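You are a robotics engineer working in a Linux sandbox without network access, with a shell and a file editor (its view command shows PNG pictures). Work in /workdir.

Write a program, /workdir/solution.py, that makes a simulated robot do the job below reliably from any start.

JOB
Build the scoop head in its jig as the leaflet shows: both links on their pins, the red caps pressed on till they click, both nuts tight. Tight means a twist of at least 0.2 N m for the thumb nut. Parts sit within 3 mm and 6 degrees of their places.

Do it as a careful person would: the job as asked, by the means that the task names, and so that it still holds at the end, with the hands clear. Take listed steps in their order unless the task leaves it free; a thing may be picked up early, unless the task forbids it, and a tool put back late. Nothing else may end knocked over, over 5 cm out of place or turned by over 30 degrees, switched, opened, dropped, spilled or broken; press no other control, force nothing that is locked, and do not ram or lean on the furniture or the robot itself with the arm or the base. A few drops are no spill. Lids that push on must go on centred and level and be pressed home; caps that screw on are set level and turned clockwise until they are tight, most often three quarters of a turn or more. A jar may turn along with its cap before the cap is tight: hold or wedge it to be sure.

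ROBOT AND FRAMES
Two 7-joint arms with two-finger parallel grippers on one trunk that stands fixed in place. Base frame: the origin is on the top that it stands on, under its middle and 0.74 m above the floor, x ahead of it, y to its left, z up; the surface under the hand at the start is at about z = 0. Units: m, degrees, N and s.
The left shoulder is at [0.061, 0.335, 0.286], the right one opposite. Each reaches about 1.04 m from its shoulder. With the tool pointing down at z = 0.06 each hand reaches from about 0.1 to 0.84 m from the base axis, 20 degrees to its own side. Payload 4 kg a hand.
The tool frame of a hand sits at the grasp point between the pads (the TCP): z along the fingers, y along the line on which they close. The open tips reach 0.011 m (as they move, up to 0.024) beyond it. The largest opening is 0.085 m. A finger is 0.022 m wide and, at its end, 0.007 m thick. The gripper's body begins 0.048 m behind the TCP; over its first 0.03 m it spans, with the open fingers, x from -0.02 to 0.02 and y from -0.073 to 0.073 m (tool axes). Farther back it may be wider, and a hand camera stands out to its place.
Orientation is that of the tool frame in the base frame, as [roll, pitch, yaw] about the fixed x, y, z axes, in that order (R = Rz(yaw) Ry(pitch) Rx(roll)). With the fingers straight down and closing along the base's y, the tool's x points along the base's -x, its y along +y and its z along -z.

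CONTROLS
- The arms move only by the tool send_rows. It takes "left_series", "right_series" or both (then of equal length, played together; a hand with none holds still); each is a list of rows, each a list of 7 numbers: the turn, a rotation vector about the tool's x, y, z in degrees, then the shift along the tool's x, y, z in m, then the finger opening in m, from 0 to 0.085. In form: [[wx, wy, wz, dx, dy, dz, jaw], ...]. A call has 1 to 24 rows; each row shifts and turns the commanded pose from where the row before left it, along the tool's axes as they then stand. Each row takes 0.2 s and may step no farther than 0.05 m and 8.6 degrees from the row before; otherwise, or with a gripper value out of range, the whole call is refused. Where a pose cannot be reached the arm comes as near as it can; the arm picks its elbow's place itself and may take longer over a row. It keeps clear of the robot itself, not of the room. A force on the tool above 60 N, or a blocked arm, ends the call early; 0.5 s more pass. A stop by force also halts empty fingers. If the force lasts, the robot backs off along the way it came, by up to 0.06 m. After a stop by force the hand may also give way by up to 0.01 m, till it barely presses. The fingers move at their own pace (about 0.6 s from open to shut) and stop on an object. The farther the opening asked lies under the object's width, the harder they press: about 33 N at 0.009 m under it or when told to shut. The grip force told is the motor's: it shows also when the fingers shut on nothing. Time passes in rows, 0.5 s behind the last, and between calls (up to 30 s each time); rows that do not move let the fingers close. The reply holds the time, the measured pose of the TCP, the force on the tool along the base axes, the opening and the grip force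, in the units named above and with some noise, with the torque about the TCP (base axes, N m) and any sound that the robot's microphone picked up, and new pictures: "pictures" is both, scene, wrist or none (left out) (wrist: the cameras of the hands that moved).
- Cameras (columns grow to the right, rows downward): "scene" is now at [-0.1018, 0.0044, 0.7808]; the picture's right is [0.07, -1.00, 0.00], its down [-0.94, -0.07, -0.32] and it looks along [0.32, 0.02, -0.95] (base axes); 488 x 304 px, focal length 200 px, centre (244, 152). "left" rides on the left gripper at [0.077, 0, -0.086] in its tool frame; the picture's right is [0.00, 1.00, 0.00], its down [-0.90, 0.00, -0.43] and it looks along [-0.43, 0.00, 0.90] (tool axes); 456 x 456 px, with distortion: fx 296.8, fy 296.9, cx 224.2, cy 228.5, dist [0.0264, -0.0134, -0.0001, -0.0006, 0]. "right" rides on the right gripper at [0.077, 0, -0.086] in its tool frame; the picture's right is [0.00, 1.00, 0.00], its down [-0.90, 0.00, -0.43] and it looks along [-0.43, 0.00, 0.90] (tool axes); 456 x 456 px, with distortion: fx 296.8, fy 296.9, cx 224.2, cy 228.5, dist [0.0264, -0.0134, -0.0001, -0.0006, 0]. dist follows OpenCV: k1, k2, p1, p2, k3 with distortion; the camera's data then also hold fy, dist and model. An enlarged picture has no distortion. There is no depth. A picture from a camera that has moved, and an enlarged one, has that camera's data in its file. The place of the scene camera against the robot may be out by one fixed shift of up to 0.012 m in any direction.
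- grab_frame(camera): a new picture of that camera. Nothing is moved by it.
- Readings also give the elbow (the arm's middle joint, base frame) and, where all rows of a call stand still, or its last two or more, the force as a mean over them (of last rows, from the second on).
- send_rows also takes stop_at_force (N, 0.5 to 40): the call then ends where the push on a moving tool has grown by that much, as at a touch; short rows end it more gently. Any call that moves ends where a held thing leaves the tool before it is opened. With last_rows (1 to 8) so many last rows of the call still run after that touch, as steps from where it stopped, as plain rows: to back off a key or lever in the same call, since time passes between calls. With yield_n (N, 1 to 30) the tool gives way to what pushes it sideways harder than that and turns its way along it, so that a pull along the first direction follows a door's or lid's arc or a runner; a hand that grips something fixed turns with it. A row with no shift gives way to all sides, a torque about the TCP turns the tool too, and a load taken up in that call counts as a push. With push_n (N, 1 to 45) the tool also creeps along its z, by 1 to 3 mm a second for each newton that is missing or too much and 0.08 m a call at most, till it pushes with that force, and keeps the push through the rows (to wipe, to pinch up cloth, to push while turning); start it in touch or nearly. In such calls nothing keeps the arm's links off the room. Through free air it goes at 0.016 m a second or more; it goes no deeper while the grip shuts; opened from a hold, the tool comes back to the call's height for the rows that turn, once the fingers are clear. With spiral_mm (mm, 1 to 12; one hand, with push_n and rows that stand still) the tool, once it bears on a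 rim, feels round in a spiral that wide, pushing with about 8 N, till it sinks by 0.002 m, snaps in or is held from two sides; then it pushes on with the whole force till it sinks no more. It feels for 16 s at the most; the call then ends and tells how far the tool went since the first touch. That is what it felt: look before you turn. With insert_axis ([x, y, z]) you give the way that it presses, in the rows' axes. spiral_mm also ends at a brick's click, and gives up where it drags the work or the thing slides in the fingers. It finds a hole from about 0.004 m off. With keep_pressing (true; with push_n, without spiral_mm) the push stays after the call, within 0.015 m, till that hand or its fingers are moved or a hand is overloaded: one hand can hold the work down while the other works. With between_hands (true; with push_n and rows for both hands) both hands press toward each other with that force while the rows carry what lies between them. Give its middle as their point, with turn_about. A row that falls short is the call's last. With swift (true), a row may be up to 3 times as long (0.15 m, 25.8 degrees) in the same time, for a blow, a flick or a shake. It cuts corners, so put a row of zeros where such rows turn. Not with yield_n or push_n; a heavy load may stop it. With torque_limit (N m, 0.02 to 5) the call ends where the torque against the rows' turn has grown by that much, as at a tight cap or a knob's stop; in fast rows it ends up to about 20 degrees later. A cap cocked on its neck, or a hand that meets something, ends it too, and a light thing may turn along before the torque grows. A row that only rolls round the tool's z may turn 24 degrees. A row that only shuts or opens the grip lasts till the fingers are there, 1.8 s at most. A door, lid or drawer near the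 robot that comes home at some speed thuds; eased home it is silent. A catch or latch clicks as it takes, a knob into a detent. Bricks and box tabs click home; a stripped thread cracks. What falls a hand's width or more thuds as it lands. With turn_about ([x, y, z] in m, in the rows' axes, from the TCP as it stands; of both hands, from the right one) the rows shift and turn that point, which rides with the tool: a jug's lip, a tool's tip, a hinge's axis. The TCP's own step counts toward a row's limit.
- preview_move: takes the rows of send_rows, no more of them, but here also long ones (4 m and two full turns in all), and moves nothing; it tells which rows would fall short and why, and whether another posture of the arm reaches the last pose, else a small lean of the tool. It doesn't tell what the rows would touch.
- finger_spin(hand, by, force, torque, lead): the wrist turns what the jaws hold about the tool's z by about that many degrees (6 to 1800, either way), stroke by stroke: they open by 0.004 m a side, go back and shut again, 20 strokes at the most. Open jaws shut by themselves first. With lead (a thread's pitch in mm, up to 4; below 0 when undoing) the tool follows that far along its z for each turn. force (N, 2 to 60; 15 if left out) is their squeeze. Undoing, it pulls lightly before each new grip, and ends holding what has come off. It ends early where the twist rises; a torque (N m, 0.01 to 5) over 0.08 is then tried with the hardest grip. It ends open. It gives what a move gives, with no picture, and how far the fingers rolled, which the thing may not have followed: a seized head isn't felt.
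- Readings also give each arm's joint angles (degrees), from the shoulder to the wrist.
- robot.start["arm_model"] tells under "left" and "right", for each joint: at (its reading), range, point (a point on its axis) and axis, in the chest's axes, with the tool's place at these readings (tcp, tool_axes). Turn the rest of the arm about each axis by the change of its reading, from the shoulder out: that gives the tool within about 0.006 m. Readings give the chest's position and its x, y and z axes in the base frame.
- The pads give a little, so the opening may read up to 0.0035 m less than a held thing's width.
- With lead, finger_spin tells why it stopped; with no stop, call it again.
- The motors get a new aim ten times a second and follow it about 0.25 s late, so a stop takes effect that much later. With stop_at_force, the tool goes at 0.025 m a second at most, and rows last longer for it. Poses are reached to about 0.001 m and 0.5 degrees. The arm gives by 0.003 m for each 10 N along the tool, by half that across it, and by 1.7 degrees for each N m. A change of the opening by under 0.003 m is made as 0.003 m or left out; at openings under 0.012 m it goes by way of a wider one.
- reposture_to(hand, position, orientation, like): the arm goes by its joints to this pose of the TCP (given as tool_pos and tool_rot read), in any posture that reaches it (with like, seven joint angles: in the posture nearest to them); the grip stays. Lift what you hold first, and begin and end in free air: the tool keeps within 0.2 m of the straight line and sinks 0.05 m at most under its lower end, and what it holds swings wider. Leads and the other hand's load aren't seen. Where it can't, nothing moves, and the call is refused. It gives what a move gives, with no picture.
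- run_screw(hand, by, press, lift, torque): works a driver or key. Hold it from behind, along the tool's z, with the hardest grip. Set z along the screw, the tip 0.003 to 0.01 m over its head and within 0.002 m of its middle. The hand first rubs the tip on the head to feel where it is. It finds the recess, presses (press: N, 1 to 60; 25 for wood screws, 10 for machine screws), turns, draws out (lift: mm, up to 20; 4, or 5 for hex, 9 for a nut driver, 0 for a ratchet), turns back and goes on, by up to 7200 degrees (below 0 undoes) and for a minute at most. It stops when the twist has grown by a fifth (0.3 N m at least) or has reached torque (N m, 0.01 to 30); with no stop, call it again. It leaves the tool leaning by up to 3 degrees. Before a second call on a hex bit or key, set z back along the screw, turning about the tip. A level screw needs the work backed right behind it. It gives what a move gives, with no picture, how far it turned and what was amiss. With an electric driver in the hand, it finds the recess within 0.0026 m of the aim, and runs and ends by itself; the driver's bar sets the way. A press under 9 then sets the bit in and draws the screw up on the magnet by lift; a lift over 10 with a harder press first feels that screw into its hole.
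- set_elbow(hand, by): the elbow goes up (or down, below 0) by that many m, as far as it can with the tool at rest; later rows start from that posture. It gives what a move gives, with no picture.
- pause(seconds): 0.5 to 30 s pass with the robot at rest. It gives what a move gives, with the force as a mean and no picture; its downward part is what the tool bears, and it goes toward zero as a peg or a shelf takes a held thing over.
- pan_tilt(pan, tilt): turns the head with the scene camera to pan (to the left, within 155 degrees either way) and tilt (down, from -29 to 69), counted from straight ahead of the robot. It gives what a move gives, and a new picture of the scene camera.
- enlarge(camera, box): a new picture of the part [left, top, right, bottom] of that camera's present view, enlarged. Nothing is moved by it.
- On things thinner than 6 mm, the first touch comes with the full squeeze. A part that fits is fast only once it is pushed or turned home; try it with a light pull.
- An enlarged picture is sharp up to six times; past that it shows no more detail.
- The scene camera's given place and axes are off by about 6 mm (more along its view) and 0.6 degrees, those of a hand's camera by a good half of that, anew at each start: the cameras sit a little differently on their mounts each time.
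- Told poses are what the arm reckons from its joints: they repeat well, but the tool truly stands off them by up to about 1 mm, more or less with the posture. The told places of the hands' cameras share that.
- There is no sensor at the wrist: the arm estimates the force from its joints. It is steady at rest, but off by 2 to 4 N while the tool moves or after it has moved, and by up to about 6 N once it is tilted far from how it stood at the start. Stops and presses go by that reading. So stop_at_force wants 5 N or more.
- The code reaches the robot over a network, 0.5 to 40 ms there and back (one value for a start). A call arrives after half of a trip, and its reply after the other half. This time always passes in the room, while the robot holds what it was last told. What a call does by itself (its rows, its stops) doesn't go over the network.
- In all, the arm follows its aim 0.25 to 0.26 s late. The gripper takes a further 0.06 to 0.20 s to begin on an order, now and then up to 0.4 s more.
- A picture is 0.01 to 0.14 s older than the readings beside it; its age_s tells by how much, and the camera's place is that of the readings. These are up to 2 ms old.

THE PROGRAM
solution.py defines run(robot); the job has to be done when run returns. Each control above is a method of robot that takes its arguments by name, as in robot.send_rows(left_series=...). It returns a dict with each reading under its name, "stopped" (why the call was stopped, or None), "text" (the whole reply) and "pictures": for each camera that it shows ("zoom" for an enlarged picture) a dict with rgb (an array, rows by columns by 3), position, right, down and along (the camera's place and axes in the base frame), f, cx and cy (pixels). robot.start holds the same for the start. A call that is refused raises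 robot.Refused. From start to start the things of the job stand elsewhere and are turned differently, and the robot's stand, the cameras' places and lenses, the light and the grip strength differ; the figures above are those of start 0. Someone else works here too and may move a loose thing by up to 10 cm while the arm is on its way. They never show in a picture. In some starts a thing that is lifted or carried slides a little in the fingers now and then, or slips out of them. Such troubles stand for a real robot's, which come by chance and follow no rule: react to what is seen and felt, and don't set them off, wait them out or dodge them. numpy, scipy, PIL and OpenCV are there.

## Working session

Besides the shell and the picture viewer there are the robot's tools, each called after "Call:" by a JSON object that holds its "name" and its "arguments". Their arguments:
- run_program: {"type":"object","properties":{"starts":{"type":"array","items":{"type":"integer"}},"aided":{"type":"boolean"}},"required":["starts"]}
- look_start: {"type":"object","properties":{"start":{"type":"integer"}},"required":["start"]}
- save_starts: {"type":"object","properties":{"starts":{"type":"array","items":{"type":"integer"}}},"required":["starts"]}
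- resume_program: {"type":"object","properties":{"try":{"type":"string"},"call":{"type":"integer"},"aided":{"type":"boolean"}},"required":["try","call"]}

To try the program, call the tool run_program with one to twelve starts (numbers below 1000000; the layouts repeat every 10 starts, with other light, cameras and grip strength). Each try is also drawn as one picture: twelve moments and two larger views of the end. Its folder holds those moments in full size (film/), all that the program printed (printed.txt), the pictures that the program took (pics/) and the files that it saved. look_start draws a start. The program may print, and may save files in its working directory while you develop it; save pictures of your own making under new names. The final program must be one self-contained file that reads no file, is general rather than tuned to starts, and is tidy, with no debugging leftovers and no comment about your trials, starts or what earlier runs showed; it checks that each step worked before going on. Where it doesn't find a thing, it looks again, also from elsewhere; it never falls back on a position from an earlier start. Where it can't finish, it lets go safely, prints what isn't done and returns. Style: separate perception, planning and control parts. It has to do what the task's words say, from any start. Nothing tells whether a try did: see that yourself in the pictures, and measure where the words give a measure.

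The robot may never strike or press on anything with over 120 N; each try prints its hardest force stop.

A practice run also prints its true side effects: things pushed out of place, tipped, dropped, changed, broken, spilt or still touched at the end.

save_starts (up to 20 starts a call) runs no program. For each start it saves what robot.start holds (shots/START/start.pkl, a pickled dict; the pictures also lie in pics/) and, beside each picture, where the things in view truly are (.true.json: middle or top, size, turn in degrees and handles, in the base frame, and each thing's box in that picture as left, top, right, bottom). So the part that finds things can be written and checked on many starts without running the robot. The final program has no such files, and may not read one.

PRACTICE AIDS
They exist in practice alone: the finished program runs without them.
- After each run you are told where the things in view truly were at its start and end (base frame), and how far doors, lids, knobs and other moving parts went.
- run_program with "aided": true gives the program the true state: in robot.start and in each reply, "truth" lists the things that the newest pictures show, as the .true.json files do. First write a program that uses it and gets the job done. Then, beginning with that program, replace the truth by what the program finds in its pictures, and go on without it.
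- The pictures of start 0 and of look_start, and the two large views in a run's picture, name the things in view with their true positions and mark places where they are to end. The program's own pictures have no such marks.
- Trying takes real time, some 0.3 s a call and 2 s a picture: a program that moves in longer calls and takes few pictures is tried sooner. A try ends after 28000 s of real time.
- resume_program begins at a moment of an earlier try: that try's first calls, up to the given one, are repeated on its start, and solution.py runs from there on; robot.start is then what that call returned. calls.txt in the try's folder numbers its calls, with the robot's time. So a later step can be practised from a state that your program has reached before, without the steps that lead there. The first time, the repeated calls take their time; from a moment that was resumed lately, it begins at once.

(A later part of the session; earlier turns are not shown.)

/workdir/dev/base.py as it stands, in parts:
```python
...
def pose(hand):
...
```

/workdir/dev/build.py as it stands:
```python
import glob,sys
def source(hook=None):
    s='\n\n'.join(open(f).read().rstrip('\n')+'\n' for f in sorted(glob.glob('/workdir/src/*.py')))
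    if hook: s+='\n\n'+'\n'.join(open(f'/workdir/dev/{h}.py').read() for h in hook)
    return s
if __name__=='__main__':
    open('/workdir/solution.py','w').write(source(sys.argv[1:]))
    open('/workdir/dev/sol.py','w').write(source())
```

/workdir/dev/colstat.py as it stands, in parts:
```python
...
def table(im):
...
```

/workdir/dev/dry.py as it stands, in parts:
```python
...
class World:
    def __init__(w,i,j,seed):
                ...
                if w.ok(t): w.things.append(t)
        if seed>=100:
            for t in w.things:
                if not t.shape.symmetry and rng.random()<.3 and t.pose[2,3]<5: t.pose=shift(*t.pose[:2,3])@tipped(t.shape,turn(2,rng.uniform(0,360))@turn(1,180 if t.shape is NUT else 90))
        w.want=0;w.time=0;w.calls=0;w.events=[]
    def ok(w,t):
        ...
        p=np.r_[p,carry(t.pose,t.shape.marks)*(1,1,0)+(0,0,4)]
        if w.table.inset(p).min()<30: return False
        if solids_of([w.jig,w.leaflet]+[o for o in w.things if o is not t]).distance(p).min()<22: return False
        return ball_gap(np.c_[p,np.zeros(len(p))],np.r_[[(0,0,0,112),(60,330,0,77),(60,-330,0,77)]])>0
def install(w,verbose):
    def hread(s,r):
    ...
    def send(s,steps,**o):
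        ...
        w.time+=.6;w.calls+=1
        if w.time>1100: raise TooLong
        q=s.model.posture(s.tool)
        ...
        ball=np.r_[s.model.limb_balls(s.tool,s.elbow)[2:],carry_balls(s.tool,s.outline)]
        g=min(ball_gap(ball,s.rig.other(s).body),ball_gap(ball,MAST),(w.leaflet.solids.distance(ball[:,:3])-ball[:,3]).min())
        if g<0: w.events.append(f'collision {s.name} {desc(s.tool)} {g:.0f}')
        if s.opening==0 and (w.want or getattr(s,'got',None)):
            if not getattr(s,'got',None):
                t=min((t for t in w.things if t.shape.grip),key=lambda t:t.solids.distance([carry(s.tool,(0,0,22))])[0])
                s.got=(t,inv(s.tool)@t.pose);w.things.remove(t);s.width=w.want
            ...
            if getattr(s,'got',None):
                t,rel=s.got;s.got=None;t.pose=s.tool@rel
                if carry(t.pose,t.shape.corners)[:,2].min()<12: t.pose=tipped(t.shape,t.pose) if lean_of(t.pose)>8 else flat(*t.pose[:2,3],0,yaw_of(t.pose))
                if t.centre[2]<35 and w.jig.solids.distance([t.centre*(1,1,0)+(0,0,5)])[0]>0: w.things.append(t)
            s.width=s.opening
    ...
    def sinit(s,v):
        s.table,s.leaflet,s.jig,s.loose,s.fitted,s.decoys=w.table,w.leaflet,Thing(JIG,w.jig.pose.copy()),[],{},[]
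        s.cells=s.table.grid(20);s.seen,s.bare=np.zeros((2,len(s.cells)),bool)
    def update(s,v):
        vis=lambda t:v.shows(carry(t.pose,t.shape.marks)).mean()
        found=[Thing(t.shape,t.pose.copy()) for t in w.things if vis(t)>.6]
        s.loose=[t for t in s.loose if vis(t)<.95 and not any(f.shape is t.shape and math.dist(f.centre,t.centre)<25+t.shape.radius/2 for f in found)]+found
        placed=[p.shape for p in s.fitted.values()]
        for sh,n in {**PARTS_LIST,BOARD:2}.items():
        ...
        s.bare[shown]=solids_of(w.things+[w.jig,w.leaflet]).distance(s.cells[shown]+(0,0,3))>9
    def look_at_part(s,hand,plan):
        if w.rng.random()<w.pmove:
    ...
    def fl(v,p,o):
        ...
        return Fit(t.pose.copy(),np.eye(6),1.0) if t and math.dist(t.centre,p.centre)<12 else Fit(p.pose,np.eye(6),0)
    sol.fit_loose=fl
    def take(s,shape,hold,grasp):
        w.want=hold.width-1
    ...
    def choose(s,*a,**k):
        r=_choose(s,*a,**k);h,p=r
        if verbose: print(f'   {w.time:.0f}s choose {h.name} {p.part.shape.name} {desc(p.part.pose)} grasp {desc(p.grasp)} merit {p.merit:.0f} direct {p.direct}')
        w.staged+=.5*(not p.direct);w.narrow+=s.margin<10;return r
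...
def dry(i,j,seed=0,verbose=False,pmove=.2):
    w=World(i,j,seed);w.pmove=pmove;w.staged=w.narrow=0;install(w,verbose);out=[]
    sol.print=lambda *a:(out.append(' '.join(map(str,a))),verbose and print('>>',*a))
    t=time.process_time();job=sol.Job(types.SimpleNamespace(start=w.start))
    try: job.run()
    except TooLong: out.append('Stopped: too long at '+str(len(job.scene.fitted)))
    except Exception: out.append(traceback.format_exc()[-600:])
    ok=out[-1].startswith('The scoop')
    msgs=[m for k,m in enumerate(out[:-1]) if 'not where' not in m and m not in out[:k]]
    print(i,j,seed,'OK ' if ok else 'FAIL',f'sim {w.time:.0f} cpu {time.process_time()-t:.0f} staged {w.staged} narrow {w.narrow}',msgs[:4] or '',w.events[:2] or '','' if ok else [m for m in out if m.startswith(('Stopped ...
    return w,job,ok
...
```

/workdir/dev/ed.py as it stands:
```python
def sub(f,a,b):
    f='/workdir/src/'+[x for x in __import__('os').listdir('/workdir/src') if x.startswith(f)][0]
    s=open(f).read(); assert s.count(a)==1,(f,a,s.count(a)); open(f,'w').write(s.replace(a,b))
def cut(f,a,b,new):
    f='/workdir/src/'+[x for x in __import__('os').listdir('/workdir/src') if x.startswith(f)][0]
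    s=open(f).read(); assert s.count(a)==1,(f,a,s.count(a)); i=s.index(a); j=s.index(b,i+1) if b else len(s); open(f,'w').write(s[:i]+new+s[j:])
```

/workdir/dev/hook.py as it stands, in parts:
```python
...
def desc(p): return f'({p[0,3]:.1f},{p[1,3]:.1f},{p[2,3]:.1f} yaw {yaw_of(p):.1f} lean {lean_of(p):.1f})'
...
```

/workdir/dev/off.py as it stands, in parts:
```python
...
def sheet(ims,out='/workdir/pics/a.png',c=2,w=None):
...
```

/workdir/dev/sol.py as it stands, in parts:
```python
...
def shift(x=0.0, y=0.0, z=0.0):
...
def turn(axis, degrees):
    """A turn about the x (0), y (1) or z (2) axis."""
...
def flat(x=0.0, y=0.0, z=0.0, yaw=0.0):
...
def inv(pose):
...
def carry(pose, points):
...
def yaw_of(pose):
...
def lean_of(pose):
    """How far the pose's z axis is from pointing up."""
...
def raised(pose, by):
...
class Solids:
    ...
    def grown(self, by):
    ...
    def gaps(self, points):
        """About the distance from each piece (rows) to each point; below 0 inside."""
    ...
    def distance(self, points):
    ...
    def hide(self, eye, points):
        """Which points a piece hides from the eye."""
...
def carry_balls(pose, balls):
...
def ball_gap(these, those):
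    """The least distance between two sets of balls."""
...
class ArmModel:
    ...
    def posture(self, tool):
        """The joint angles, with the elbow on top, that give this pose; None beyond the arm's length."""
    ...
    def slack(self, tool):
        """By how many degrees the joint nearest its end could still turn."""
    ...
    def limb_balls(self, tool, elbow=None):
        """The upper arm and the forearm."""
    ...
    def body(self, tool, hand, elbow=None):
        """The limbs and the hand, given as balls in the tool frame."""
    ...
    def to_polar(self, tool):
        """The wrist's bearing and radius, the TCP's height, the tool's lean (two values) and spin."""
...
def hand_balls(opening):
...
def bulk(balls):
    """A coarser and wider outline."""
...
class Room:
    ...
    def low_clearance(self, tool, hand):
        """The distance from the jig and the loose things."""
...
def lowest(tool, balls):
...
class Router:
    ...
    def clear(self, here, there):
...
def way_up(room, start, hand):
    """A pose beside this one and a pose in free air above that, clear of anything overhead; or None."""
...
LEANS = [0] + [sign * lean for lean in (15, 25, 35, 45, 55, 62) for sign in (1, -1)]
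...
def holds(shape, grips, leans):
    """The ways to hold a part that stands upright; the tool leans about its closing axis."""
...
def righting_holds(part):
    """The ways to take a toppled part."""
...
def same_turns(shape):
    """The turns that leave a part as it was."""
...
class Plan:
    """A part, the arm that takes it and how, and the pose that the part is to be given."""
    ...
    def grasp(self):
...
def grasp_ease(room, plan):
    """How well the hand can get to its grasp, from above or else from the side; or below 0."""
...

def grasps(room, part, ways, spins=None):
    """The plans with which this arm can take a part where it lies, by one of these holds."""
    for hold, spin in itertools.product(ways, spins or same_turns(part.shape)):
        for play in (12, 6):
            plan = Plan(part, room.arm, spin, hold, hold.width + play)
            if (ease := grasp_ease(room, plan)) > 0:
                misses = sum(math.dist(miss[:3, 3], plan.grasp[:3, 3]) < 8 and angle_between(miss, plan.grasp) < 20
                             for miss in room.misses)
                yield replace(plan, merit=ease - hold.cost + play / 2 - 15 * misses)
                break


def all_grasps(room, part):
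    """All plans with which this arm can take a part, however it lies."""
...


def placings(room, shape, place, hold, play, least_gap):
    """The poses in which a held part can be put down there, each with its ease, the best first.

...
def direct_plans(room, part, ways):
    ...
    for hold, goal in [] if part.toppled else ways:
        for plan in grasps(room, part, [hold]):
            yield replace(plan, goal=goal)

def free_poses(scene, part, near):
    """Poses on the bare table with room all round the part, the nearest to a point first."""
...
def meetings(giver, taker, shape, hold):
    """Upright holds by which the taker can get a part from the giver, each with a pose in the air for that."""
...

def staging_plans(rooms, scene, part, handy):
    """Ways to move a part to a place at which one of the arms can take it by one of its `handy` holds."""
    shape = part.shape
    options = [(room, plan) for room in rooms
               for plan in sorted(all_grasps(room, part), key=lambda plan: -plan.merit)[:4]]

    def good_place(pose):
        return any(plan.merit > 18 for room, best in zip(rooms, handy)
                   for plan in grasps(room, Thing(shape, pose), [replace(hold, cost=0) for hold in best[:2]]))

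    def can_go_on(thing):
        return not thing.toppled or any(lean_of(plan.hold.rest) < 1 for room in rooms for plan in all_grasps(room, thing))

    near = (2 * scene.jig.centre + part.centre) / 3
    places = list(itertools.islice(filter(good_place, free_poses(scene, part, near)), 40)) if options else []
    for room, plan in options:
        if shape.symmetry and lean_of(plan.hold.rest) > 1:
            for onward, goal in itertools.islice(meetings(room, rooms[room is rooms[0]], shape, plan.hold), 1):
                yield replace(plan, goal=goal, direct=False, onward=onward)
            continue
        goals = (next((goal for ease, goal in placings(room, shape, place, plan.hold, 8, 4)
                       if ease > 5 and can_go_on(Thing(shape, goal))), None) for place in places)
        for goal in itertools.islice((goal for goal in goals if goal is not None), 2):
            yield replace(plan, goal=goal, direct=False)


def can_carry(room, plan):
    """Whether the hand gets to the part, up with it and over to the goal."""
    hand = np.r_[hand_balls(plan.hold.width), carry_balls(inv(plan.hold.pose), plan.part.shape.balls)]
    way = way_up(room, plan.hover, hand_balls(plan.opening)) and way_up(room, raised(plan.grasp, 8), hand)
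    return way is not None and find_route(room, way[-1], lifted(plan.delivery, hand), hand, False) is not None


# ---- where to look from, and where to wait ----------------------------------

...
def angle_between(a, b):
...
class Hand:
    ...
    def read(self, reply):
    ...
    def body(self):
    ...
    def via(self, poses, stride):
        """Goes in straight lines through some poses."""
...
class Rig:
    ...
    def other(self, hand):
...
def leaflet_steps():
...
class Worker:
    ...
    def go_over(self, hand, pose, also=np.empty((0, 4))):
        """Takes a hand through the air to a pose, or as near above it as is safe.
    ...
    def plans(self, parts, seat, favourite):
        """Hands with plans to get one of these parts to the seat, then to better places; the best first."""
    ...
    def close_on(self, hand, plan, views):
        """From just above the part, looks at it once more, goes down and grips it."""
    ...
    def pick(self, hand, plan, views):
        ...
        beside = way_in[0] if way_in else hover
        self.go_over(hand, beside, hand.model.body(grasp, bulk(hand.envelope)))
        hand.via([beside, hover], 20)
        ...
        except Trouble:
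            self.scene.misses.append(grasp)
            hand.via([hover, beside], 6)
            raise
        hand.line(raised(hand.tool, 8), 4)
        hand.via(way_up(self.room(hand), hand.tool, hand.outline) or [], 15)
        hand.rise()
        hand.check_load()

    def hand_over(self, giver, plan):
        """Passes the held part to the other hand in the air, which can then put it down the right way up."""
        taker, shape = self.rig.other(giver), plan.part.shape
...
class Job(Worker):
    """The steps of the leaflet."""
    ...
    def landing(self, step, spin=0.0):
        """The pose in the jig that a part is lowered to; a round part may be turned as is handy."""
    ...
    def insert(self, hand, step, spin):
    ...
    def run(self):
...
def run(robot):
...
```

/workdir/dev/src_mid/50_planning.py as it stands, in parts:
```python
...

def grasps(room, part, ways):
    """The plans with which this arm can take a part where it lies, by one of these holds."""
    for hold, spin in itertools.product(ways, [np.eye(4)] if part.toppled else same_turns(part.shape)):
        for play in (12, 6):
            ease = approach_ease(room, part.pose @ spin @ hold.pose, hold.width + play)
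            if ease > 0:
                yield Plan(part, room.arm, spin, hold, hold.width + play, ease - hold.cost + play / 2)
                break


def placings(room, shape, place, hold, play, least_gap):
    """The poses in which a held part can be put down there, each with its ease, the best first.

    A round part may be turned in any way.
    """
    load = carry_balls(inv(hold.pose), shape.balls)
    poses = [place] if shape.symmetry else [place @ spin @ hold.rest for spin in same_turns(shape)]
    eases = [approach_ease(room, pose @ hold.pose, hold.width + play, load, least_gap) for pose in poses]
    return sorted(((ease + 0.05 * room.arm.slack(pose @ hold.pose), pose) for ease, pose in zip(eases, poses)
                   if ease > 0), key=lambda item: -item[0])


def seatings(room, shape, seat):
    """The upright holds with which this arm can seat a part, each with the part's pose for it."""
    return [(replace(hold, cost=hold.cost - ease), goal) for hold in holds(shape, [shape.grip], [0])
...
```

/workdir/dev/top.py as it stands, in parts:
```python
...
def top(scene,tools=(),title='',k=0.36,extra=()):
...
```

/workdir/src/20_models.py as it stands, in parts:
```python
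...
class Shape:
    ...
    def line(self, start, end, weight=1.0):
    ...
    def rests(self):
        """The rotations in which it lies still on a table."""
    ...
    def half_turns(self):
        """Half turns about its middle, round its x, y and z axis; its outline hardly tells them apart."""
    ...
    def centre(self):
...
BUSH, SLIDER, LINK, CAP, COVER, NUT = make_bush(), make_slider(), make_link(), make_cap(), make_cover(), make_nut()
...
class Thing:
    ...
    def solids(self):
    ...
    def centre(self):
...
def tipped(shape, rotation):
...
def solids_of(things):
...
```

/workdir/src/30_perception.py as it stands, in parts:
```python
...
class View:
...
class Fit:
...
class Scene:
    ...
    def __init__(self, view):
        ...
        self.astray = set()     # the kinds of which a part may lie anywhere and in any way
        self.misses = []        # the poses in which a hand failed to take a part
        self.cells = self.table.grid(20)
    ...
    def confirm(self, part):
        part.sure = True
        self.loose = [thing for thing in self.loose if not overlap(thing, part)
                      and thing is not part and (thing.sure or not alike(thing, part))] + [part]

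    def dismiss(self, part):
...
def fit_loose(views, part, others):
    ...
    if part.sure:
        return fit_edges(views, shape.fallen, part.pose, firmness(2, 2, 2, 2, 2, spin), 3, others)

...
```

```bash
cd /workdir/dev; cat > _e.py <<'EOF'
from ed import *
sub('30','''        part.sure = True
''','''        part.sure = True
        if lean_of(part.pose) < (2 if part.shape.symmetry else 8):
            part.pose = flat(*part.centre, yaw_of(part.pose)) @ shift(*-part.shape.centre)
''')
sub('30','''        return fit_edges(views, shape.fallen, part.pose, firmness(2, 2, 2, 2, 2, spin), 3, others)''',
'''        tilt = 2 if part.toppled else 0.1
        return fit_edges(views, shape.fallen, part.pose, firmness(2, 2, 2, tilt, tilt, spin), 3, others)''')
s=open('dry.py').read()
def r(a,b):
    global s
    assert s.count(a)==1,a; s=s.replace(a,b)
r("if seed>=100:","if 100<=seed<200:")
r("w.want=0;w.time=0;","w.pdrop=0 if seed<200 else .025;w.drops=[];w.want=0;w.time=0;")
r("def install(w,verbose):","""def drop(w,t,fitted):
    rng=w.rng;c=t.centre
    others=solids_of([w.jig,w.leaflet]+w.things+fitted)
    for _ in range(500):
        R=np.eye(4);R[:3,:3]=t.shape.rests[rng.integers(len(t.shape.rests))] if rng.random()<.4 else turn(0,180*rng.integers(2))[:3,:3]
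        if t.shape is SLIDER and R[2,2]<-.9: R=turn(1,4.4)@R if 0 else R
        p=tipped(t.shape,turn(2,rng.uniform(0,360))@R@shift(*-t.shape.centre));p=shift(*(c[:2]+rng.normal(0,80,2)))@p
        if t.shape.reversible and lean_of(p)>90: p=p@t.shape.half_turns[0]
        for z in (0,15.7,21.4):
            t.pose=raised(p,z);P=carry(t.pose,np.r_[t.shape.corners,t.shape.marks])
            under=w.jig.solids.distance([(*t.centre[:2],z-1)])[0]<0
            if (z==0 or under) and others.distance(P).min()>-.01 and w.table.inset(P).min()>5 and ball_gap(np.c_[P,0*P[:,0]],np.r_[[(0,0,0,55),(60,330,0,55),(60,-330,0,55)]])>0:
                w.things.append(t);w.drops.append(f'{t.shape.name}@{t.centre[0]:.0f},{t.centre[1]:.0f},{z:.0f}/{lean_of(t.pose):.0f}');return
def install(w,verbose):""")
r("if w.time>1100:","if w.time>1100+500*len(w.drops):")
r("""        g=min(ball_gap(ball,s.rig.other(s).body)""","""        if getattr(s.rig.other(s),'held',None) and s.held: ball=ball[:-len(s.held.shape.balls)]
        ob=s.rig.other(s).body
        if s.rig.other(s).held: ob=ob[:-len(s.rig.other(s).held.shape.balls)]
        g=min(ball_gap(ball,ob)""")
r("""            if not getattr(s,'got',None):
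                t=min(""","""            o=s.rig.other(s)
            if getattr(s,'got',None) and not getattr(o,'got',None) and s.tool[2,3]>60 and len(steps)>3 and not o and 0: pass
            if getattr(s,'got',None):
                if not getattr(o,'got',None) and lowest(s.tool,s.outline)>100 and w.rng.random()<w.pdrop and len(w.drops)<3:
                    t,rel=s.got;s.got=None;t.pose=s.tool@rel;s.width=0;drop(w,t,w.job.scene.assembly())
                    if verbose: print('   DROP',w.drops[-1])
            elif getattr(o,'got',None):
                s.got=(o.got[0],inv(s.tool)@o.tool@o.got[1]);s.width=w.want;w.handovers+=1
            else:
                t=min(""")
r("""                t,rel=s.got;s.got=None;t.pose=s.tool@rel
                if carry(""","""                t,rel=s.got;s.got=None;t.pose=s.tool@rel
                if getattr(s.rig.other(s),'got',None): s.width=s.opening;return {'stopped':None}
                if carry(""")
r("s.cells=s.table.grid(20);","s.astray=set();s.misses=[];s.cells=s.table.grid(20);")
r("""        found=[Thing(t.shape,t.pose.copy()) for t in w.things if vis(t)>.6]
        s.loose=[t for t in s.loose if vis(t)<.95 and not any(f.shape is t.shape and math.dist(f.centre,t.centre)<25+t.shape.radius/2 for f in found)]+found
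""","""        same=lambda a,b,d:a.shape is b.shape and math.dist(a.centre,b.centre)<d
        kept=[t for t in s.loose if t.sure and (vis(t)<.3 or any(same(t,x,6) for x in w.things))]
        found=[Thing(t.shape,t.pose.copy()) for t in w.things if vis(t)>.6 and not (t.shape.symmetry and t.toppled) and w.jig.solids.distance([(*t.centre[:2],5)])[0]>0 and not any(same(t,x,6) for x in kept)]
        s.loose=kept+[t for t in s.loose if not t.sure and vis(t)<.95 and not any(same(f,t,25+t.shape.radius/2) for f in found)]+found
""")
r("    def look_at_part(s,hand,plan):","""    def suspects(s,v,shape):
        return [Thing(t.shape,t.pose.copy()) for t in w.things if t.shape is shape and (v.shows(carry(t.pose,t.shape.marks))&~solids_of(s.assembly()).grown(-1).hide(v.eye,carry(t.pose,t.shape.marks))).mean()>.6]
    sol.Scene.suspects=suspects;sol.colours_fit=lambda *a:True
    def look_at_part(s,hand,plan):""")
r("    sol.fit_loose=fl\n","""    sol.fit_fallen=lambda v,sh,m,*a:fl(v,Thing(sh,shift(*m-sh.centre)),None)
    def fl2(v,p,o):
        f=fl(v,p,o);return f if p.sure or lean_of(f.pose)<8 else Fit(p.pose,np.eye(6),0.5)
    sol.fit_loose=fl2
""")
r("w.staged=w.narrow=0;","w.staged=w.narrow=w.handovers=0;")
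r("job=sol.Job(types.SimpleNamespace(start=w.start))","w.job=job=sol.Job(types.SimpleNamespace(start=w.start))")
r("'not where' not in m and","'not where' not in m and 'slipped' not in m and")
r("narrow {w.narrow}',","narrow {w.narrow} ho {w.handovers}',*w.drops,")
r("direct {p.direct}')","direct {p.direct} onward {p.onward is not None}')")
open('dry.py','w').write(s)
EOF
python3 _e.py; python3 build.py; time python3 dry.py same 0
```

```text
0 0 0 OK  sim 365 cpu 6 staged 0.0 narrow 0 ho 0   
1 1 0 OK  sim 453 cpu 17 staged 3.0 narrow 0 ho 0   
2 2 0 FAIL sim 206 cpu 13 staged 1.0 narrow 0 ho 0 ['slider: no way was found for the right arm']  Stopped: the slider could not be put in. 
4 4 0 OK  sim 397 cpu 15 staged 2.0 narrow 0 ho 0   
3 3 0 FAIL sim 392 cpu 21 staged 3.5 narrow 0 ho 0 ['cover: no way was found to take the cover']  Stopped: the cover could not be put in. 
6 6 0 OK  sim 402 cpu 13 staged 1.0 narrow 0 ho 0   
5 5 0 FAIL sim 684 cpu 33 staged 4.0 narrow 0 ho 0 ['back nut: no way was found to take the nut']  Stopped: the nut is nowhere to be seen. 
7 7 0 OK  sim 474 cpu 24 staged 3.0 narrow 0 ho 0   
8 8 0 OK  sim 404 cpu 13 staged 2.5 narrow 0 ho 0   
9 9 0 OK  sim 460 cpu 13 staged 2.0 narrow 0 ho 0   
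7 of 10
real	1m29.316s
user	2m46.116s
sys	0m2.330s
```

```bash
cd /workdir/dev; python3 dry.py 2 2 0 | tail -12 | cut -c1-220; python3 dry.py 3 3 0 | tail -18 | head -8| cut -c1-220;  python3 dry.py 5 5 0 | tail -12 | cut -c1-220; cat dbg.py
```

```text
>> slider: no way was found for the right arm
   186s choose right slider (173.3,271.7,-0.5 yaw -103.6 lean 0.3) grasp (189.8,339.9,25.1 yaw 76.4 lean 179.7) merit 14 direct True onward False
   186s choose right slider (173.3,271.7,-0.5 yaw -103.6 lean 0.3) grasp (189.8,339.9,25.1 yaw 76.4 lean 179.7) merit 14 direct True onward False
>> slider: no way was found for the right arm
   186s choose right slider (173.3,271.7,-0.5 yaw -103.6 lean 0.3) grasp (189.8,339.9,25.1 yaw 76.4 lean 179.7) merit 14 direct True onward False
   186s choose right slider (173.3,271.7,-0.5 yaw -103.6 lean 0.3) grasp (189.8,339.9,25.1 yaw 76.4 lean 179.7) merit 14 direct True onward False
>> slider: no way was found for the right arm
   197s choose right slider (173.3,271.7,-0.5 yaw -103.6 lean 0.3) grasp (189.8,339.9,25.1 yaw 76.4 lean 179.7) merit 14 direct True onward False
   205s choose right slider (173.3,271.7,-0.5 yaw -103.6 lean 0.3) grasp (189.8,339.9,25.1 yaw 76.4 lean 179.7) merit 14 direct True onward False
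>> slider: no way was found for the right arm
>> Stopped: the slider could not be put in. Not done: slider, left link, right link, left cap, right cap, cover, front nut, back nut.
2 2 0 FAIL sim 206 cpu 12 staged 1.0 narrow 0 ho 0 ['slider: no way was found for the right arm']  Stopped: the slider could not be put in. 
   310s choose left cap (194.5,-120.8,0.0 yaw 60.0 lean 0.0) grasp (194.5,-120.8,27.4 yaw 180.0 lean 180.0) merit 38 direct True onward False
   319s choose left cap (194.5,-120.8,0.0 yaw -60.0 lean 0.0) grasp (194.5,-120.8,27.4 yaw 165.0 lean 180.0) merit 38 direct True onward False
   337s choose left cap (724.2,5.7,-0.2 yaw 0.0 lean 0.2) grasp (718.9,5.7,29.2 yaw -180.0 lean 164.8) merit 14 direct False onward False
   339s choose left cap (724.2,5.7,-0.2 yaw 0.0 lean 0.2) grasp (718.9,5.7,29.2 yaw -180.0 lean 164.8) merit 14 direct False onward False
   359s choose left cap (594.5,-60.5,0.0 yaw -150.0 lean 0.0) grasp (594.5,-60.5,27.4 yaw -135.0 lean 180.0) merit 39 direct True onward False
   360s choose left cap (594.5,-60.5,0.0 yaw 30.0 lean 0.0) grasp (594.5,-60.5,27.4 yaw -135.0 lean 180.0) merit 39 direct True onward False
>> cover: no way was found to take the cover
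>> cover: no way was found to take the cover
   341s choose right cap (175.4,285.0,-0.4 yaw -0.0 lean 0.2) grasp (180.5,284.9,29.0 yaw 0.0 lean 165.2) merit 14 direct False onward False
   364s choose left cap (214.3,-18.2,0.0 yaw 60.0 lean 0.0) grasp (214.3,-18.2,27.4 yaw -75.0 lean 180.0) merit 39 direct True onward False
   374s choose left cap (246.8,-2.2,0.0 yaw 41.1 lean 0.0) grasp (246.8,-2.2,27.4 yaw -78.9 lean 180.0) merit 39 direct True onward False
   393s choose right cover (203.9,-391.9,-0.4 yaw 162.7 lean 0.2) grasp (268.4,-412.0,25.1 yaw -17.2 lean 165.1) merit 13 direct False onward False
   395s choose right cover (203.9,-391.9,-0.4 yaw 162.7 lean 0.2) grasp (268.4,-412.0,25.1 yaw -17.2 lean 165.1) merit 13 direct False onward False
   421s choose right cover (354.3,-132.1,0.0 yaw 90.0 lean 0.0) grasp (354.3,-198.1,23.3 yaw -90.0 lean 180.0) merit 23 direct True onward False
   422s choose right cover (354.3,-132.1,0.0 yaw 90.0 lean 0.0) grasp (354.3,-198.1,23.3 yaw -90.0 lean 180.0) merit 23 direct True onward False
   446s choose left nut (399.0,138.4,8.1 yaw 0.0 lean 0.1) grasp (399.0,138.5,37.9 yaw -45.0 lean 179.9) merit 38 direct True onward False
   448s choose left nut (399.0,138.4,8.1 yaw 0.0 lean 0.1) grasp (399.0,138.5,37.9 yaw -45.0 lean 179.9) merit 38 direct True onward False
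>> back nut: no way was found to take the nut
>> Stopped: the nut is nowhere to be seen. Not done: back nut.
5 5 0 FAIL sim 684 cpu 34 staged 4.0 narrow 0 ho 0 ['back nut: no way was found to take the nut']  Stopped: the nut is nowhere to be seen. 
from dry import *
def why(room,T,hand):
    a=room.arm;q=a.posture(T)
    if q is None: return 'unreach'
    h=carry_balls(T,hand);body=np.r_[h,a.limb_balls(T)[2:]]
    return f'q {q.round()} slack {a.slack(T):.0f} balls {ball_gap(body,room.balls):.0f} col {ball_gap(h,a.column)-8:.0f} tall {(room.tall.gaps(body[:,:3])-body[:,3]).min(1).round()} inset {room.table.inset(T[:3,3]):.0f} low {room.low_clearance(T,hand):.1f}'
def explain(job,shape,seat,n=3):
    for p in job.scene.of_kind(shape):
        print('part',desc(p.pose))
        for h in job.rig.hands:
            room=job.room(h,[p],True)
            print(h.name,'seatings',[(round(c),desc(g@hh)) for hh,c,g in seatings(room,p.shape,job.scene.jig.pose@seat)])
            L=sorted([(approach_ease(room,p.pose@sp@hold,shape.grip.width+6),k,p.pose@sp@hold) for k,(hold,c) in enumerate(holds(p.shape,[0,15,-15,25,-25,35,-35,45,-45,55,-55])) for sp in same_turns(shape)],key=lambda x:-x[0])
            for e,k,T in L[:n]: print('  ',round(e,1),desc(T),why(room,T,hand_balls(shape.grip.width+6)))
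```

```bash
cd /workdir/dev; cat > dbg.py <<'EOF'
from dry import *
def why(room,T,hand):
    a=room.arm;q=a.posture(T)
    if q is None: return 'unreach'
    h=carry_balls(T,hand);body=np.r_[h,a.limb_balls(T)[2:]]
    return f'q {q.round()} slack {a.slack(T):.0f} balls {ball_gap(body,room.balls):.0f} col {ball_gap(h,room.column):.0f} tall {(room.tall.gaps(body[:,:3])-body[:,3]).min(1).round()} inset {room.table.inset(T[:3,3]):.0f} low {room.low_clearance(T,hand):.1f}'
def explain(job,shape,n=3):
    step=[s for s in leaflet_steps() if s.name not in job.scene.fitted][0]
    for p in job.scene.of_kind(shape):
        print('part',desc(p.pose),p.sure)
        for h in job.rig.hands:
            room=job.room(h,[p],True)
            L=sorted(all_grasps(room,p),key=lambda x:-x.merit); print(h.name,len(L),'grasps')
            for x in L[:n]: print('  ',round(x.merit,1),desc(x.grasp),why(room,x.grasp,hand_balls(x.opening)))
        for h,x in itertools.islice(job.plans([p],job.landing(step),None),16):
            room=job.room(h,[p],True);hand=np.r_[hand_balls(x.hold.width), carry_balls(inv(x.hold.pose), shape.balls)]
            print('  plan',h.name,round(x.merit),desc(x.grasp),desc(x.delivery),x.direct,'in',way_up(room,x.hover,hand_balls(x.opening)) is not None,'out',way_up(room,raised(x.grasp,8),hand) is not None,can_carry(room,x))
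if __name__=='__main__':
    w,job,ok=dry(*map(int,sys.argv[1:4]))
    step=[s for s in leaflet_steps() if s.name not in job.scene.fitted][0]
    job.scene.loose=[Thing(t.shape,t.pose) for t in w.things]
    for h in job.rig.hands: print(h.name,desc(h.tool),h.model.to_polar(h.tool))
    explain(job,step.shape)
    sheet([top(job.scene,[(h.model,h.tool) for h in job.rig.hands],k=.55,extra=w.things)],c=1)
EOF
python3 dbg.py 3 3 0 | cut -c1-200;python3 dbg.py 5 5 0 | cut -c1-200; python3 dbg.py 2 2 0 | cut -c1-200
```

```text
3 3 0 FAIL sim 392 cpu 20 staged 3.5 narrow 0 ho 0 ['cover: no way was found to take the cover']  Stopped: the cover could not be put in. 
left (435.9,193.2,340.0 yaw -110.0 lean 180.0) [-20. 400. 340.   0.   0. -90.]
right (435.9,-466.8,340.0 yaw -20.0 lean 180.0) [-20. 400. 340.  -0.  -0.  -0.]
part (836.9,9.2,0.0 yaw -97.3 lean 0.0) False
left 0 grasps
right 0 grasps
5 5 0 FAIL sim 684 cpu 34 staged 4.0 narrow 0 ho 0 ['back nut: no way was found to take the nut']  Stopped: the nut is nowhere to be seen. 
left (-66.5,473.8,232.1 yaw 120.0 lean 155.0) [126.7 320.8 232.1   2.9  24.8  -6.7]
right (-25.6,-197.0,224.6 yaw -0.0 lean 155.0) [ 108.   277.3  224.6    7.7   23.8 -108. ]
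part (675.1,-292.0,0.0 yaw -135.7 lean 0.0) False
left 0 grasps
right 0 grasps
2 2 0 FAIL sim 206 cpu 11 staged 1.0 narrow 0 ho 0 ['slider: no way was found for the right arm']  Stopped: the slider could not be put in. 
left (366.5,587.2,340.0 yaw 130.0 lean 180.0) [ 40. 400. 340.  -0.  -0.  90.]
right (230.1,301.8,210.3 yaw 90.0 lean 160.0) [ 66.4 689.3 210.3  18.3   8.   23.6]
part (173.3,271.7,-0.5 yaw -103.6 lean 0.3) False
left 71 grasps
   -9.2 (186.6,326.5,27.2 yaw -103.5 lean 144.8) q [ -45.   44.    0.  146.  -40.   28. -170.] slack 2 balls 283 col 21 tall [303. 612.] inset 157 low 66.9
   -9.2 (186.6,326.5,27.2 yaw 76.5 lean 144.8) q [-45.  44.   0. 146. -40.  28.  10.] slack 2 balls 289 col 21 tall [303. 612.] inset 157 low 66.9
   -12.6 (187.2,329.3,25.9 yaw -103.4 lean 134.8) q [ -50.   50.    0.  138.  -31.   38. -174.] slack 4 balls 291 col 25 tall [304. 616.] inset 155 low 67.7
right 87 grasps
   -2.0 (189.8,339.9,25.1 yaw -103.6 lean 179.7) q [ 79.  68.   0.  43.  -0.  70. 178.] slack 0 balls 0 col 510 tall [249. 305.] inset 150 low 70.2
   -2.0 (189.8,339.9,25.1 yaw 76.4 lean 179.7) q [79. 68.  0. 43. -0. 70. -2.] slack 29 balls 0 col 557 tall [249. 305.] inset 150 low 70.2
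   -12.9 (196.3,367.1,25.0 yaw 76.4 lean 179.7) q [79. 74.  0. 28. -0. 78. -2.] slack 14 balls 3 col 585 tall [242. 308.] inset 135 low 83.1
  plan right 14 (189.8,339.9,25.1 yaw 76.4 lean 179.7) (283.4,187.2,75.3 yaw 45.1 lean 179.6) True in True out True True
  plan right 12 (189.8,339.9,25.1 yaw -103.6 lean 179.7) (283.4,187.2,75.3 yaw -134.9 lean 179.6) True in True out True True
  plan right -2 (189.8,339.9,25.1 yaw 76.4 lean 179.7) (224.0,310.0,25.9 yaw 30.0 lean 180.0) False in True out True True
  plan right -2 (189.8,339.9,25.1 yaw 76.4 lean 179.7) (198.1,284.0,25.9 yaw -120.0 lean 180.0) False in True out True True
  plan right -14 (185.1,269.0,33.9 yaw 46.4 lean 179.7) (192.5,250.3,34.4 yaw 30.0 lean 180.0) False in True out True True
  plan right -13 (196.3,367.1,25.0 yaw 76.4 lean 179.7) (248.3,324.0,25.9 yaw 30.0 lean 180.0) False in True out True True
  plan left -9 (186.6,326.5,27.2 yaw 76.5 lean 144.8) (210.2,305.0,27.9 yaw 60.0 lean 145.0) False in True out True True
  plan right -2 (189.8,339.9,25.1 yaw -103.6 lean 179.7) (198.1,284.0,25.9 yaw 60.0 lean 180.0) False in True out True True
  plan left -9 (186.6,326.5,27.2 yaw 76.5 lean 144.8) (212.1,303.1,27.9 yaw 30.0 lean 145.0) False in True out True True
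  plan right -14 (185.1,269.0,33.9 yaw 46.4 lean 179.7) (228.1,330.1,34.4 yaw -60.0 lean 180.0) False in True out True True
  plan right -2 (189.8,339.9,25.1 yaw -103.6 lean 179.7) (191.1,291.0,25.9 yaw 30.0 lean 180.0) False in True out True True
  plan right -13 (196.3,367.1,25.0 yaw 76.4 lean 179.7) (184.1,259.8,25.9 yaw -120.0 lean 180.0) False in True out True True
  plan left -13 (183.0,311.6,26.0 yaw 76.3 lean 135.2) (311.6,306.3,26.7 yaw 120.0 lean 135.0) False in False out True False
  plan left -13 (183.0,311.6,26.0 yaw 76.3 lean 135.2) (221.5,332.9,26.7 yaw 90.0 lean 135.0) False in False out True False
  plan left -9 (186.6,326.5,27.2 yaw -103.5 lean 144.8) (221.5,348.2,27.9 yaw -90.0 lean 145.0) False in False out True False
  plan left -9 (186.6,326.5,27.2 yaw -103.5 lean 144.8) (309.1,310.5,27.9 yaw 120.0 lean 145.0) False in False out True False
```

```bash
cd /workdir/dev; cat > _e.py <<'EOF'
from ed import *
cut('50','''        for play in (12, 6):
            plan = Plan(''','''def all_grasps''','''        for play in (12, 6):
            plan = Plan(part, room.arm, spin, hold, hold.width + play)
            misses = sum(math.dist(miss[:3, 3], plan.grasp[:3, 3]) < 8 and angle_between(miss, plan.grasp) < 12
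                         for miss in room.misses)
            if misses < 3 and (ease := grasp_ease(room, plan)) > 0:
                yield replace(plan, merit=ease - hold.cost + play / 2 - 12 * misses)
                break


''')
cut('70','''        self.go_over(hand, beside, hand''','''        hand.line(raised(hand.tool, 8), 4)''','''        self.scene.misses.append(grasp)
        self.go_over(hand, beside, hand.model.body(grasp, bulk(hand.envelope)))
        hand.via([beside, hover], 20)
        try:
            self.close_on(hand, plan, views)
        except Trouble:
            hand.via([hover, beside], 6)
            raise
        self.scene.misses.clear()
''')
sub('30','''the poses in which a hand failed to take a part''','''the grasps that were tried in vain since a part was last taken''')
EOF
python3 _e.py; python3 build.py; python3 dbg.py 5 5 0 | cut -c1-200
```

```text
5 5 0 FAIL sim 684 cpu 33 staged 4.0 narrow 0 ho 0 ['back nut: no way was found to take the nut']  Stopped: the nut is nowhere to be seen. 
left (-66.5,473.8,232.1 yaw 120.0 lean 155.0) [126.7 320.8 232.1   2.9  24.8  -6.7]
right (-25.6,-197.0,224.6 yaw -0.0 lean 155.0) [ 108.   277.3  224.6    7.7   23.8 -108. ]
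part (675.1,-292.0,0.0 yaw -135.7 lean 0.0) False
left 0 grasps
right 0 grasps
```

View /workdir/pics/a.png

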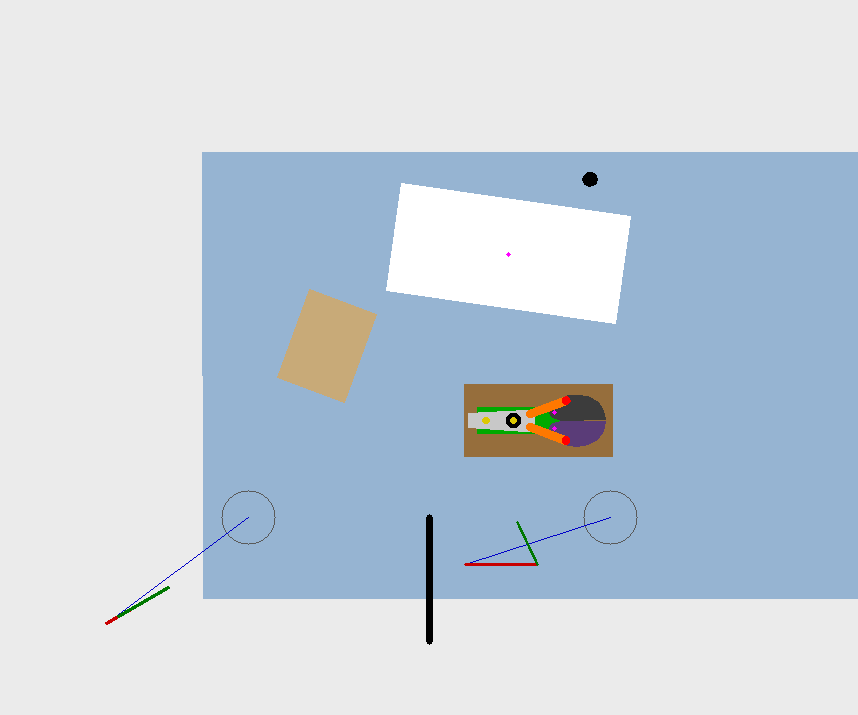

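```bash
cd /workdir/dev; sed -i 's/        if w.table.inset(p).min()<30: return False/        if w.table.inset(p).min()<30 or np.hypot(*t.centre[:2])>800 or (w.leaflet.solids.hide(w.head[:3,3],p)).any(): return False/' dry.py; time python3 dry.py same 200 | cut -c1-330; time python3 dry.py same 201 | cut -c1-330
```

```text
Still running in the background as job /tmp/bash_jobs.1000/a0076af8f791 (pid 7630).
```

```bash
cat /tmp/bash_jobs.1000/a0076af8f791/std*; ps aux | grep dry.py | head; which py-spy
```

```text
agent     7901  0.0  0.0   4320  2644 ?        S    11:38   0:00 grep dry.pywhich: no py-spy in (/usr/local/sbin:/usr/local/bin:/usr/sbin:/usr/bin:/sbin:/bin)
```

```bash
kill -- -$(cat /tmp/bash_jobs.1000/a0076af8f791/pid); cd /workdir/dev; python3 - <<'EOF'
s=open('dry.py').read()
s=s.replace("    try: job.run()\n","""    import signal
    def alarm(n,f):
        w.events.insert(0,'CPU '+'<'.join(x.name for x in traceback.extract_stack(f)[::-1] if 'sol.py' in x.filename)[-200:]);raise TooLong
    signal.signal(signal.SIGALRM,alarm);signal.alarm(150)
    try: job.run()
""")
s=s.replace("    ok=out[-1]","    signal.alarm(0);ok=out[-1]")
open('dry.py','w').write(s)
EOF
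timeout 570 python3 dry.py same 200 > o.txt; cut -c1-430 o.txt
```

```text
0 0 200 OK  sim 367 cpu 6 staged 0.0 narrow 0 ho 0   
2 2 200 OK  sim 594 cpu 38 staged 4.0 narrow 0 ho 0 nut@302,79,0/180 ['slider: no way was found for the right arm']  
1 1 200 FAIL sim 602 cpu 150 staged 5.0 narrow 0 ho 1 slider@362,-288,0/180 cap@45,-193,0/148  ['CPU righting_holds<grasps<all_grasps<<genexpr><can_go_on<<genexpr><<genexpr><<genexpr><staging_plans<plans<choose<fetch<do<persist<run'] Stopped: too long at 8
3 3 200 OK  sim 749 cpu 110 staged 7.0 narrow 2 ho 1 right jaw@436,-220,0/180 cap@350,-18,16/180 cap@300,116,0/180 ['slider: no way was found for the right arm']  
4 4 200 FAIL sim 243 cpu 15 staged 0.0 narrow 0 ho 0 right jaw@207,-286,0/90   Stopped: the right jaw is nowhere to be seen. 
6 6 200 OK  sim 402 cpu 14 staged 1.0 narrow 0 ho 0   
5 5 200 OK  sim 681 cpu 34 staged 6.5 narrow 0 ho 1 left jaw@85,-584,0/90 bush@328,-135,0/0   
8 8 200 OK  sim 417 cpu 18 staged 3.0 narrow 0 ho 0   
9 9 200 OK  sim 463 cpu 16 staged 3.0 narrow 0 ho 0 link@376,123,0/0   
7 7 200 FAIL sim 435 cpu 54 staged 4.0 narrow 0 ho 1 left jaw@82,-578,0/90 link@115,145,0/90 ['right link: no way was found to take the link']  Stopped: the right link could not be put in. 
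7 of 10
```

```bash
cd /workdir/dev; cat > _e.py <<'EOF'
from ed import *
cut('50','''def grasps(room, part, ways, spins=None):''','''def placings(''','''def grasps(room, part, ways):
    """The plans with which this arm can take a part where it lies. Each way is a turn of the part and a hold."""
    for spin, hold in ways:
        for play in (12, 6):
            plan = Plan(part, room.arm, spin, hold, hold.width + play)
            misses = sum(math.dist(miss[:3, 3], plan.grasp[:3, 3]) < 8 and angle_between(miss, plan.grasp) < 12
                         for miss in room.misses)
            if misses < 3 and (ease := grasp_ease(room, plan)) > 0:
                yield replace(plan, merit=ease - hold.cost + play / 2 - 12 * misses)
                break


def all_ways(part):
    """The ways to take a part, however it lies."""
    shape = part.shape
    if not part.toppled:
        return list(itertools.product(same_turns(shape), holds(shape, shape.grips, LEANS)))
    level = turn(2, 0 if shape.symmetry else math.degrees(math.atan2(part.pose[2, 1], part.pose[2, 0])))
    flips = [np.eye(4), shape.half_turns[0]][:1 + shape.reversible]
    spins = [level @ spin @ flip for spin in same_turns(shape)[::2] for flip in flips]
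    return [(spin, hold) for spin in spins for hold in righting_holds(Thing(shape, part.pose @ spin))]


''')
sub('50','''grasps(room, part, [hold]):
            yield replace(plan, goal=goal)''','''grasps(room, part, itertools.product(same_turns(part.shape), [hold])):
            yield replace(plan, goal=goal)''')
cut('50','''def staging_plans(''','''def can_carry(''','''def staging_plans(rooms, scene, part, handy):
    """Ways to move a part to a place at which one of the arms can take it by one of its `handy` holds."""
    shape, ways = part.shape, all_ways(part)
    options = [(room, plan) for room in rooms
               for plan in sorted(grasps(room, part, ways), key=lambda plan: -plan.merit)[:4]]

    def good_place(pose):
        return any(plan.merit + plan.hold.cost > 18 for room, best in zip(rooms, handy)
                   for plan in grasps(room, Thing(shape, pose), itertools.product(same_turns(shape), best[:2])))

    def goals(room, hold):
        """Where to put the part; if it does not stand there yet, a second move has to be able to stand it up."""
        lying = Thing(shape, tipped(shape, hold.rest))
        second = [way for way in all_ways(lying) if lean_of(way[1].rest) < 1] if lying.toppled else []
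        second = sorted(second, key=lambda way: way[1].cost)[:6]
        for place in places:
            for ease, goal in placings(room, shape, place, hold, 8, 4):
                if ease > 5 and (not lying.toppled or any(
                        any(grasps(either, Thing(shape, tipped(shape, goal)), second)) for either in rooms)):
                    yield goal
                    break

    near = (2 * scene.jig.centre + part.centre) / 3
    places = list(itertools.islice(filter(good_place, free_poses(scene, part, near)), 40)) if options else []
    for room, plan in options:
        if shape.symmetry and lean_of(plan.hold.rest) > 1:
            endings = itertools.islice(meetings(room, rooms[room is rooms[0]], shape, plan.hold), 1)
        else:
            endings = ((None, goal) for goal in itertools.islice(goals(room, plan.hold), 2))
        for onward, goal in endings:
            yield replace(plan, goal=goal, direct=False, onward=onward)


''')
EOF
python3 _e.py; python3 build.py; sed -i 's/all_grasps(room,p)/grasps(room,p,all_ways(p))/' dbg.py; (python3 dry.py 1 1 200 | grep -A6 DROP | cut -c1-200; python3 dry.py 4 4 200 | tail -5 | cut -c1-200) & python3 dbg.py 7 7 200 | cut -c1-200; wait
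```

```text
7 7 200 FAIL sim 435 cpu 50 staged 4.0 narrow 0 ho 1 left jaw@82,-578,0/90 link@115,145,0/90 ['right link: no way was found to take the link']  Stopped: the right link could not be put in. 
left (459.8,329.8,340.0 yaw -0.0 lean 180.0) [  0. 400. 340.  -0.   0.  -0.]
right (129.3,-724.1,340.0 yaw 10.0 lean 180.0) [-80. 400. 340.   0.   0.  90.]
part (111.8,147.4,6.8 yaw 50.5 lean 90.0) False
left 40 grasps
   -23.5 (89.1,113.5,29.0 yaw 50.5 lean 165.0) q [  94.   33.    0.  138.   22.   23. -167.] slack 10 balls 17 col 110 tall [300. 569.] inset 179 low 32.9
   -23.5 (89.1,113.5,29.0 yaw 50.5 lean 165.0) q [  94.   33.    0.  138.   22.   23. -167.] slack 10 balls 17 col 110 tall [300. 569.] inset 179 low 32.9
   -24.7 (104.4,132.1,27.9 yaw 50.5 lean 165.0) q [  91.   33.    0.  141.   28.   20. -169.] slack 7 balls 39 col 99 tall [290. 554.] inset 195 low 22.6
right 192 grasps
   -15.1 (107.9,136.3,25.9 yaw -129.5 lean 180.0) q [ 84.  43.   0. 102.  -0.  35. 146.] slack 27 balls 16 col 325 tall [287. 554.] inset 198 low 22.1
   -15.1 (107.9,136.3,25.9 yaw 50.5 lean 180.0) q [ 84.  43.   0. 102.   0.  35. -34.] slack 27 balls 68 col 351 tall [287. 531.] inset 198 low 22.1
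   -15.1 (107.9,136.3,25.9 yaw 50.5 lean 180.0) q [ 84.  43.   0. 102.   0.  35. -34.] slack 27 balls 68 col 351 tall [287. 531.] inset 198 low 22.1
   DROP slider@362,-288,0/180
>> slider: the slider slipped out
   232s choose right slider (404.1,-259.4,17.6 yaw 34.1 lean 180.0) grasp (367.1,-284.5,33.5 yaw 34.1 lean 165.0) merit -16 direct False onward True
   250s choose right slider (404.1,-259.4,17.6 yaw 34.1 lean 180.0) grasp (367.1,-284.5,33.5 yaw 34.1 lean 165.0) merit -16 direct False onward True
   294s choose right slider (465.6,5.1,0.0 yaw 0.0 lean 0.0) grasp (415.6,5.1,25.9 yaw 180.0 lean 180.0) merit 33 direct True onward False
   314s choose right slider (465.6,5.1,0.0 yaw -0.0 lean 0.0) grasp (415.6,5.1,25.9 yaw 180.0 lean 180.0) merit 33 direct True onward False
   346s choose right link (284.2,169.3,15.5 yaw 84.8 lean 0.2) grasp (285.2,180.2,41.5 yaw 84.8 lean 179.8) merit 28 direct True onward False
--
   DROP cap@45,-193,0/148
>> right cap: the cap slipped out
   479s choose right cap (48.8,-194.6,13.9 yaw -29.1 lean 148.5) grasp (39.8,-189.6,29.1 yaw 150.9 lean 145.0) merit -33 direct False onward False
   494s choose right cap (48.8,-194.6,13.9 yaw -29.1 lean 148.5) grasp (39.8,-189.6,29.1 yaw 150.9 lean 145.0) merit -33 direct False onward False
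   529s choose left cap (115.5,-136.7,10.5 yaw -165.0 lean 90.0) grasp (108.7,-138.5,29.4 yaw -165.0 lean 180.0) merit -15 direct False onward False
   554s choose left cap (115.5,-136.7,7.0 yaw -150.6 lean 90.0) grasp (108.7,-138.5,25.9 yaw 15.0 lean 180.0) merit -15 direct False onward False
   572s choose left cap (115.5,-136.7,7.0 yaw 15.0 lean 90.0) grasp (108.7,-138.5,25.9 yaw 15.0 lean 180.0) merit -15 direct False onward False
   45s choose left right jaw (114.0,101.4,-0.3 yaw -97.8 lean 0.1) grasp (114.5,104.4,52.6 yaw -97.8 lean 179.9) merit 19 direct True onward False
   DROP right jaw@207,-286,0/90
>> right jaw: the right jaw slipped out
>> Stopped: the right jaw is nowhere to be seen. Not done: right jaw, front bush, back bush, slider, left link, right link, left cap, right cap, cover, front nut, back nut.
4 4 200 FAIL sim 243 cpu 15 staged 0.0 narrow 0 ho 0 right jaw@207,-286,0/90   Stopped: the right jaw is nowhere to be seen. 
```

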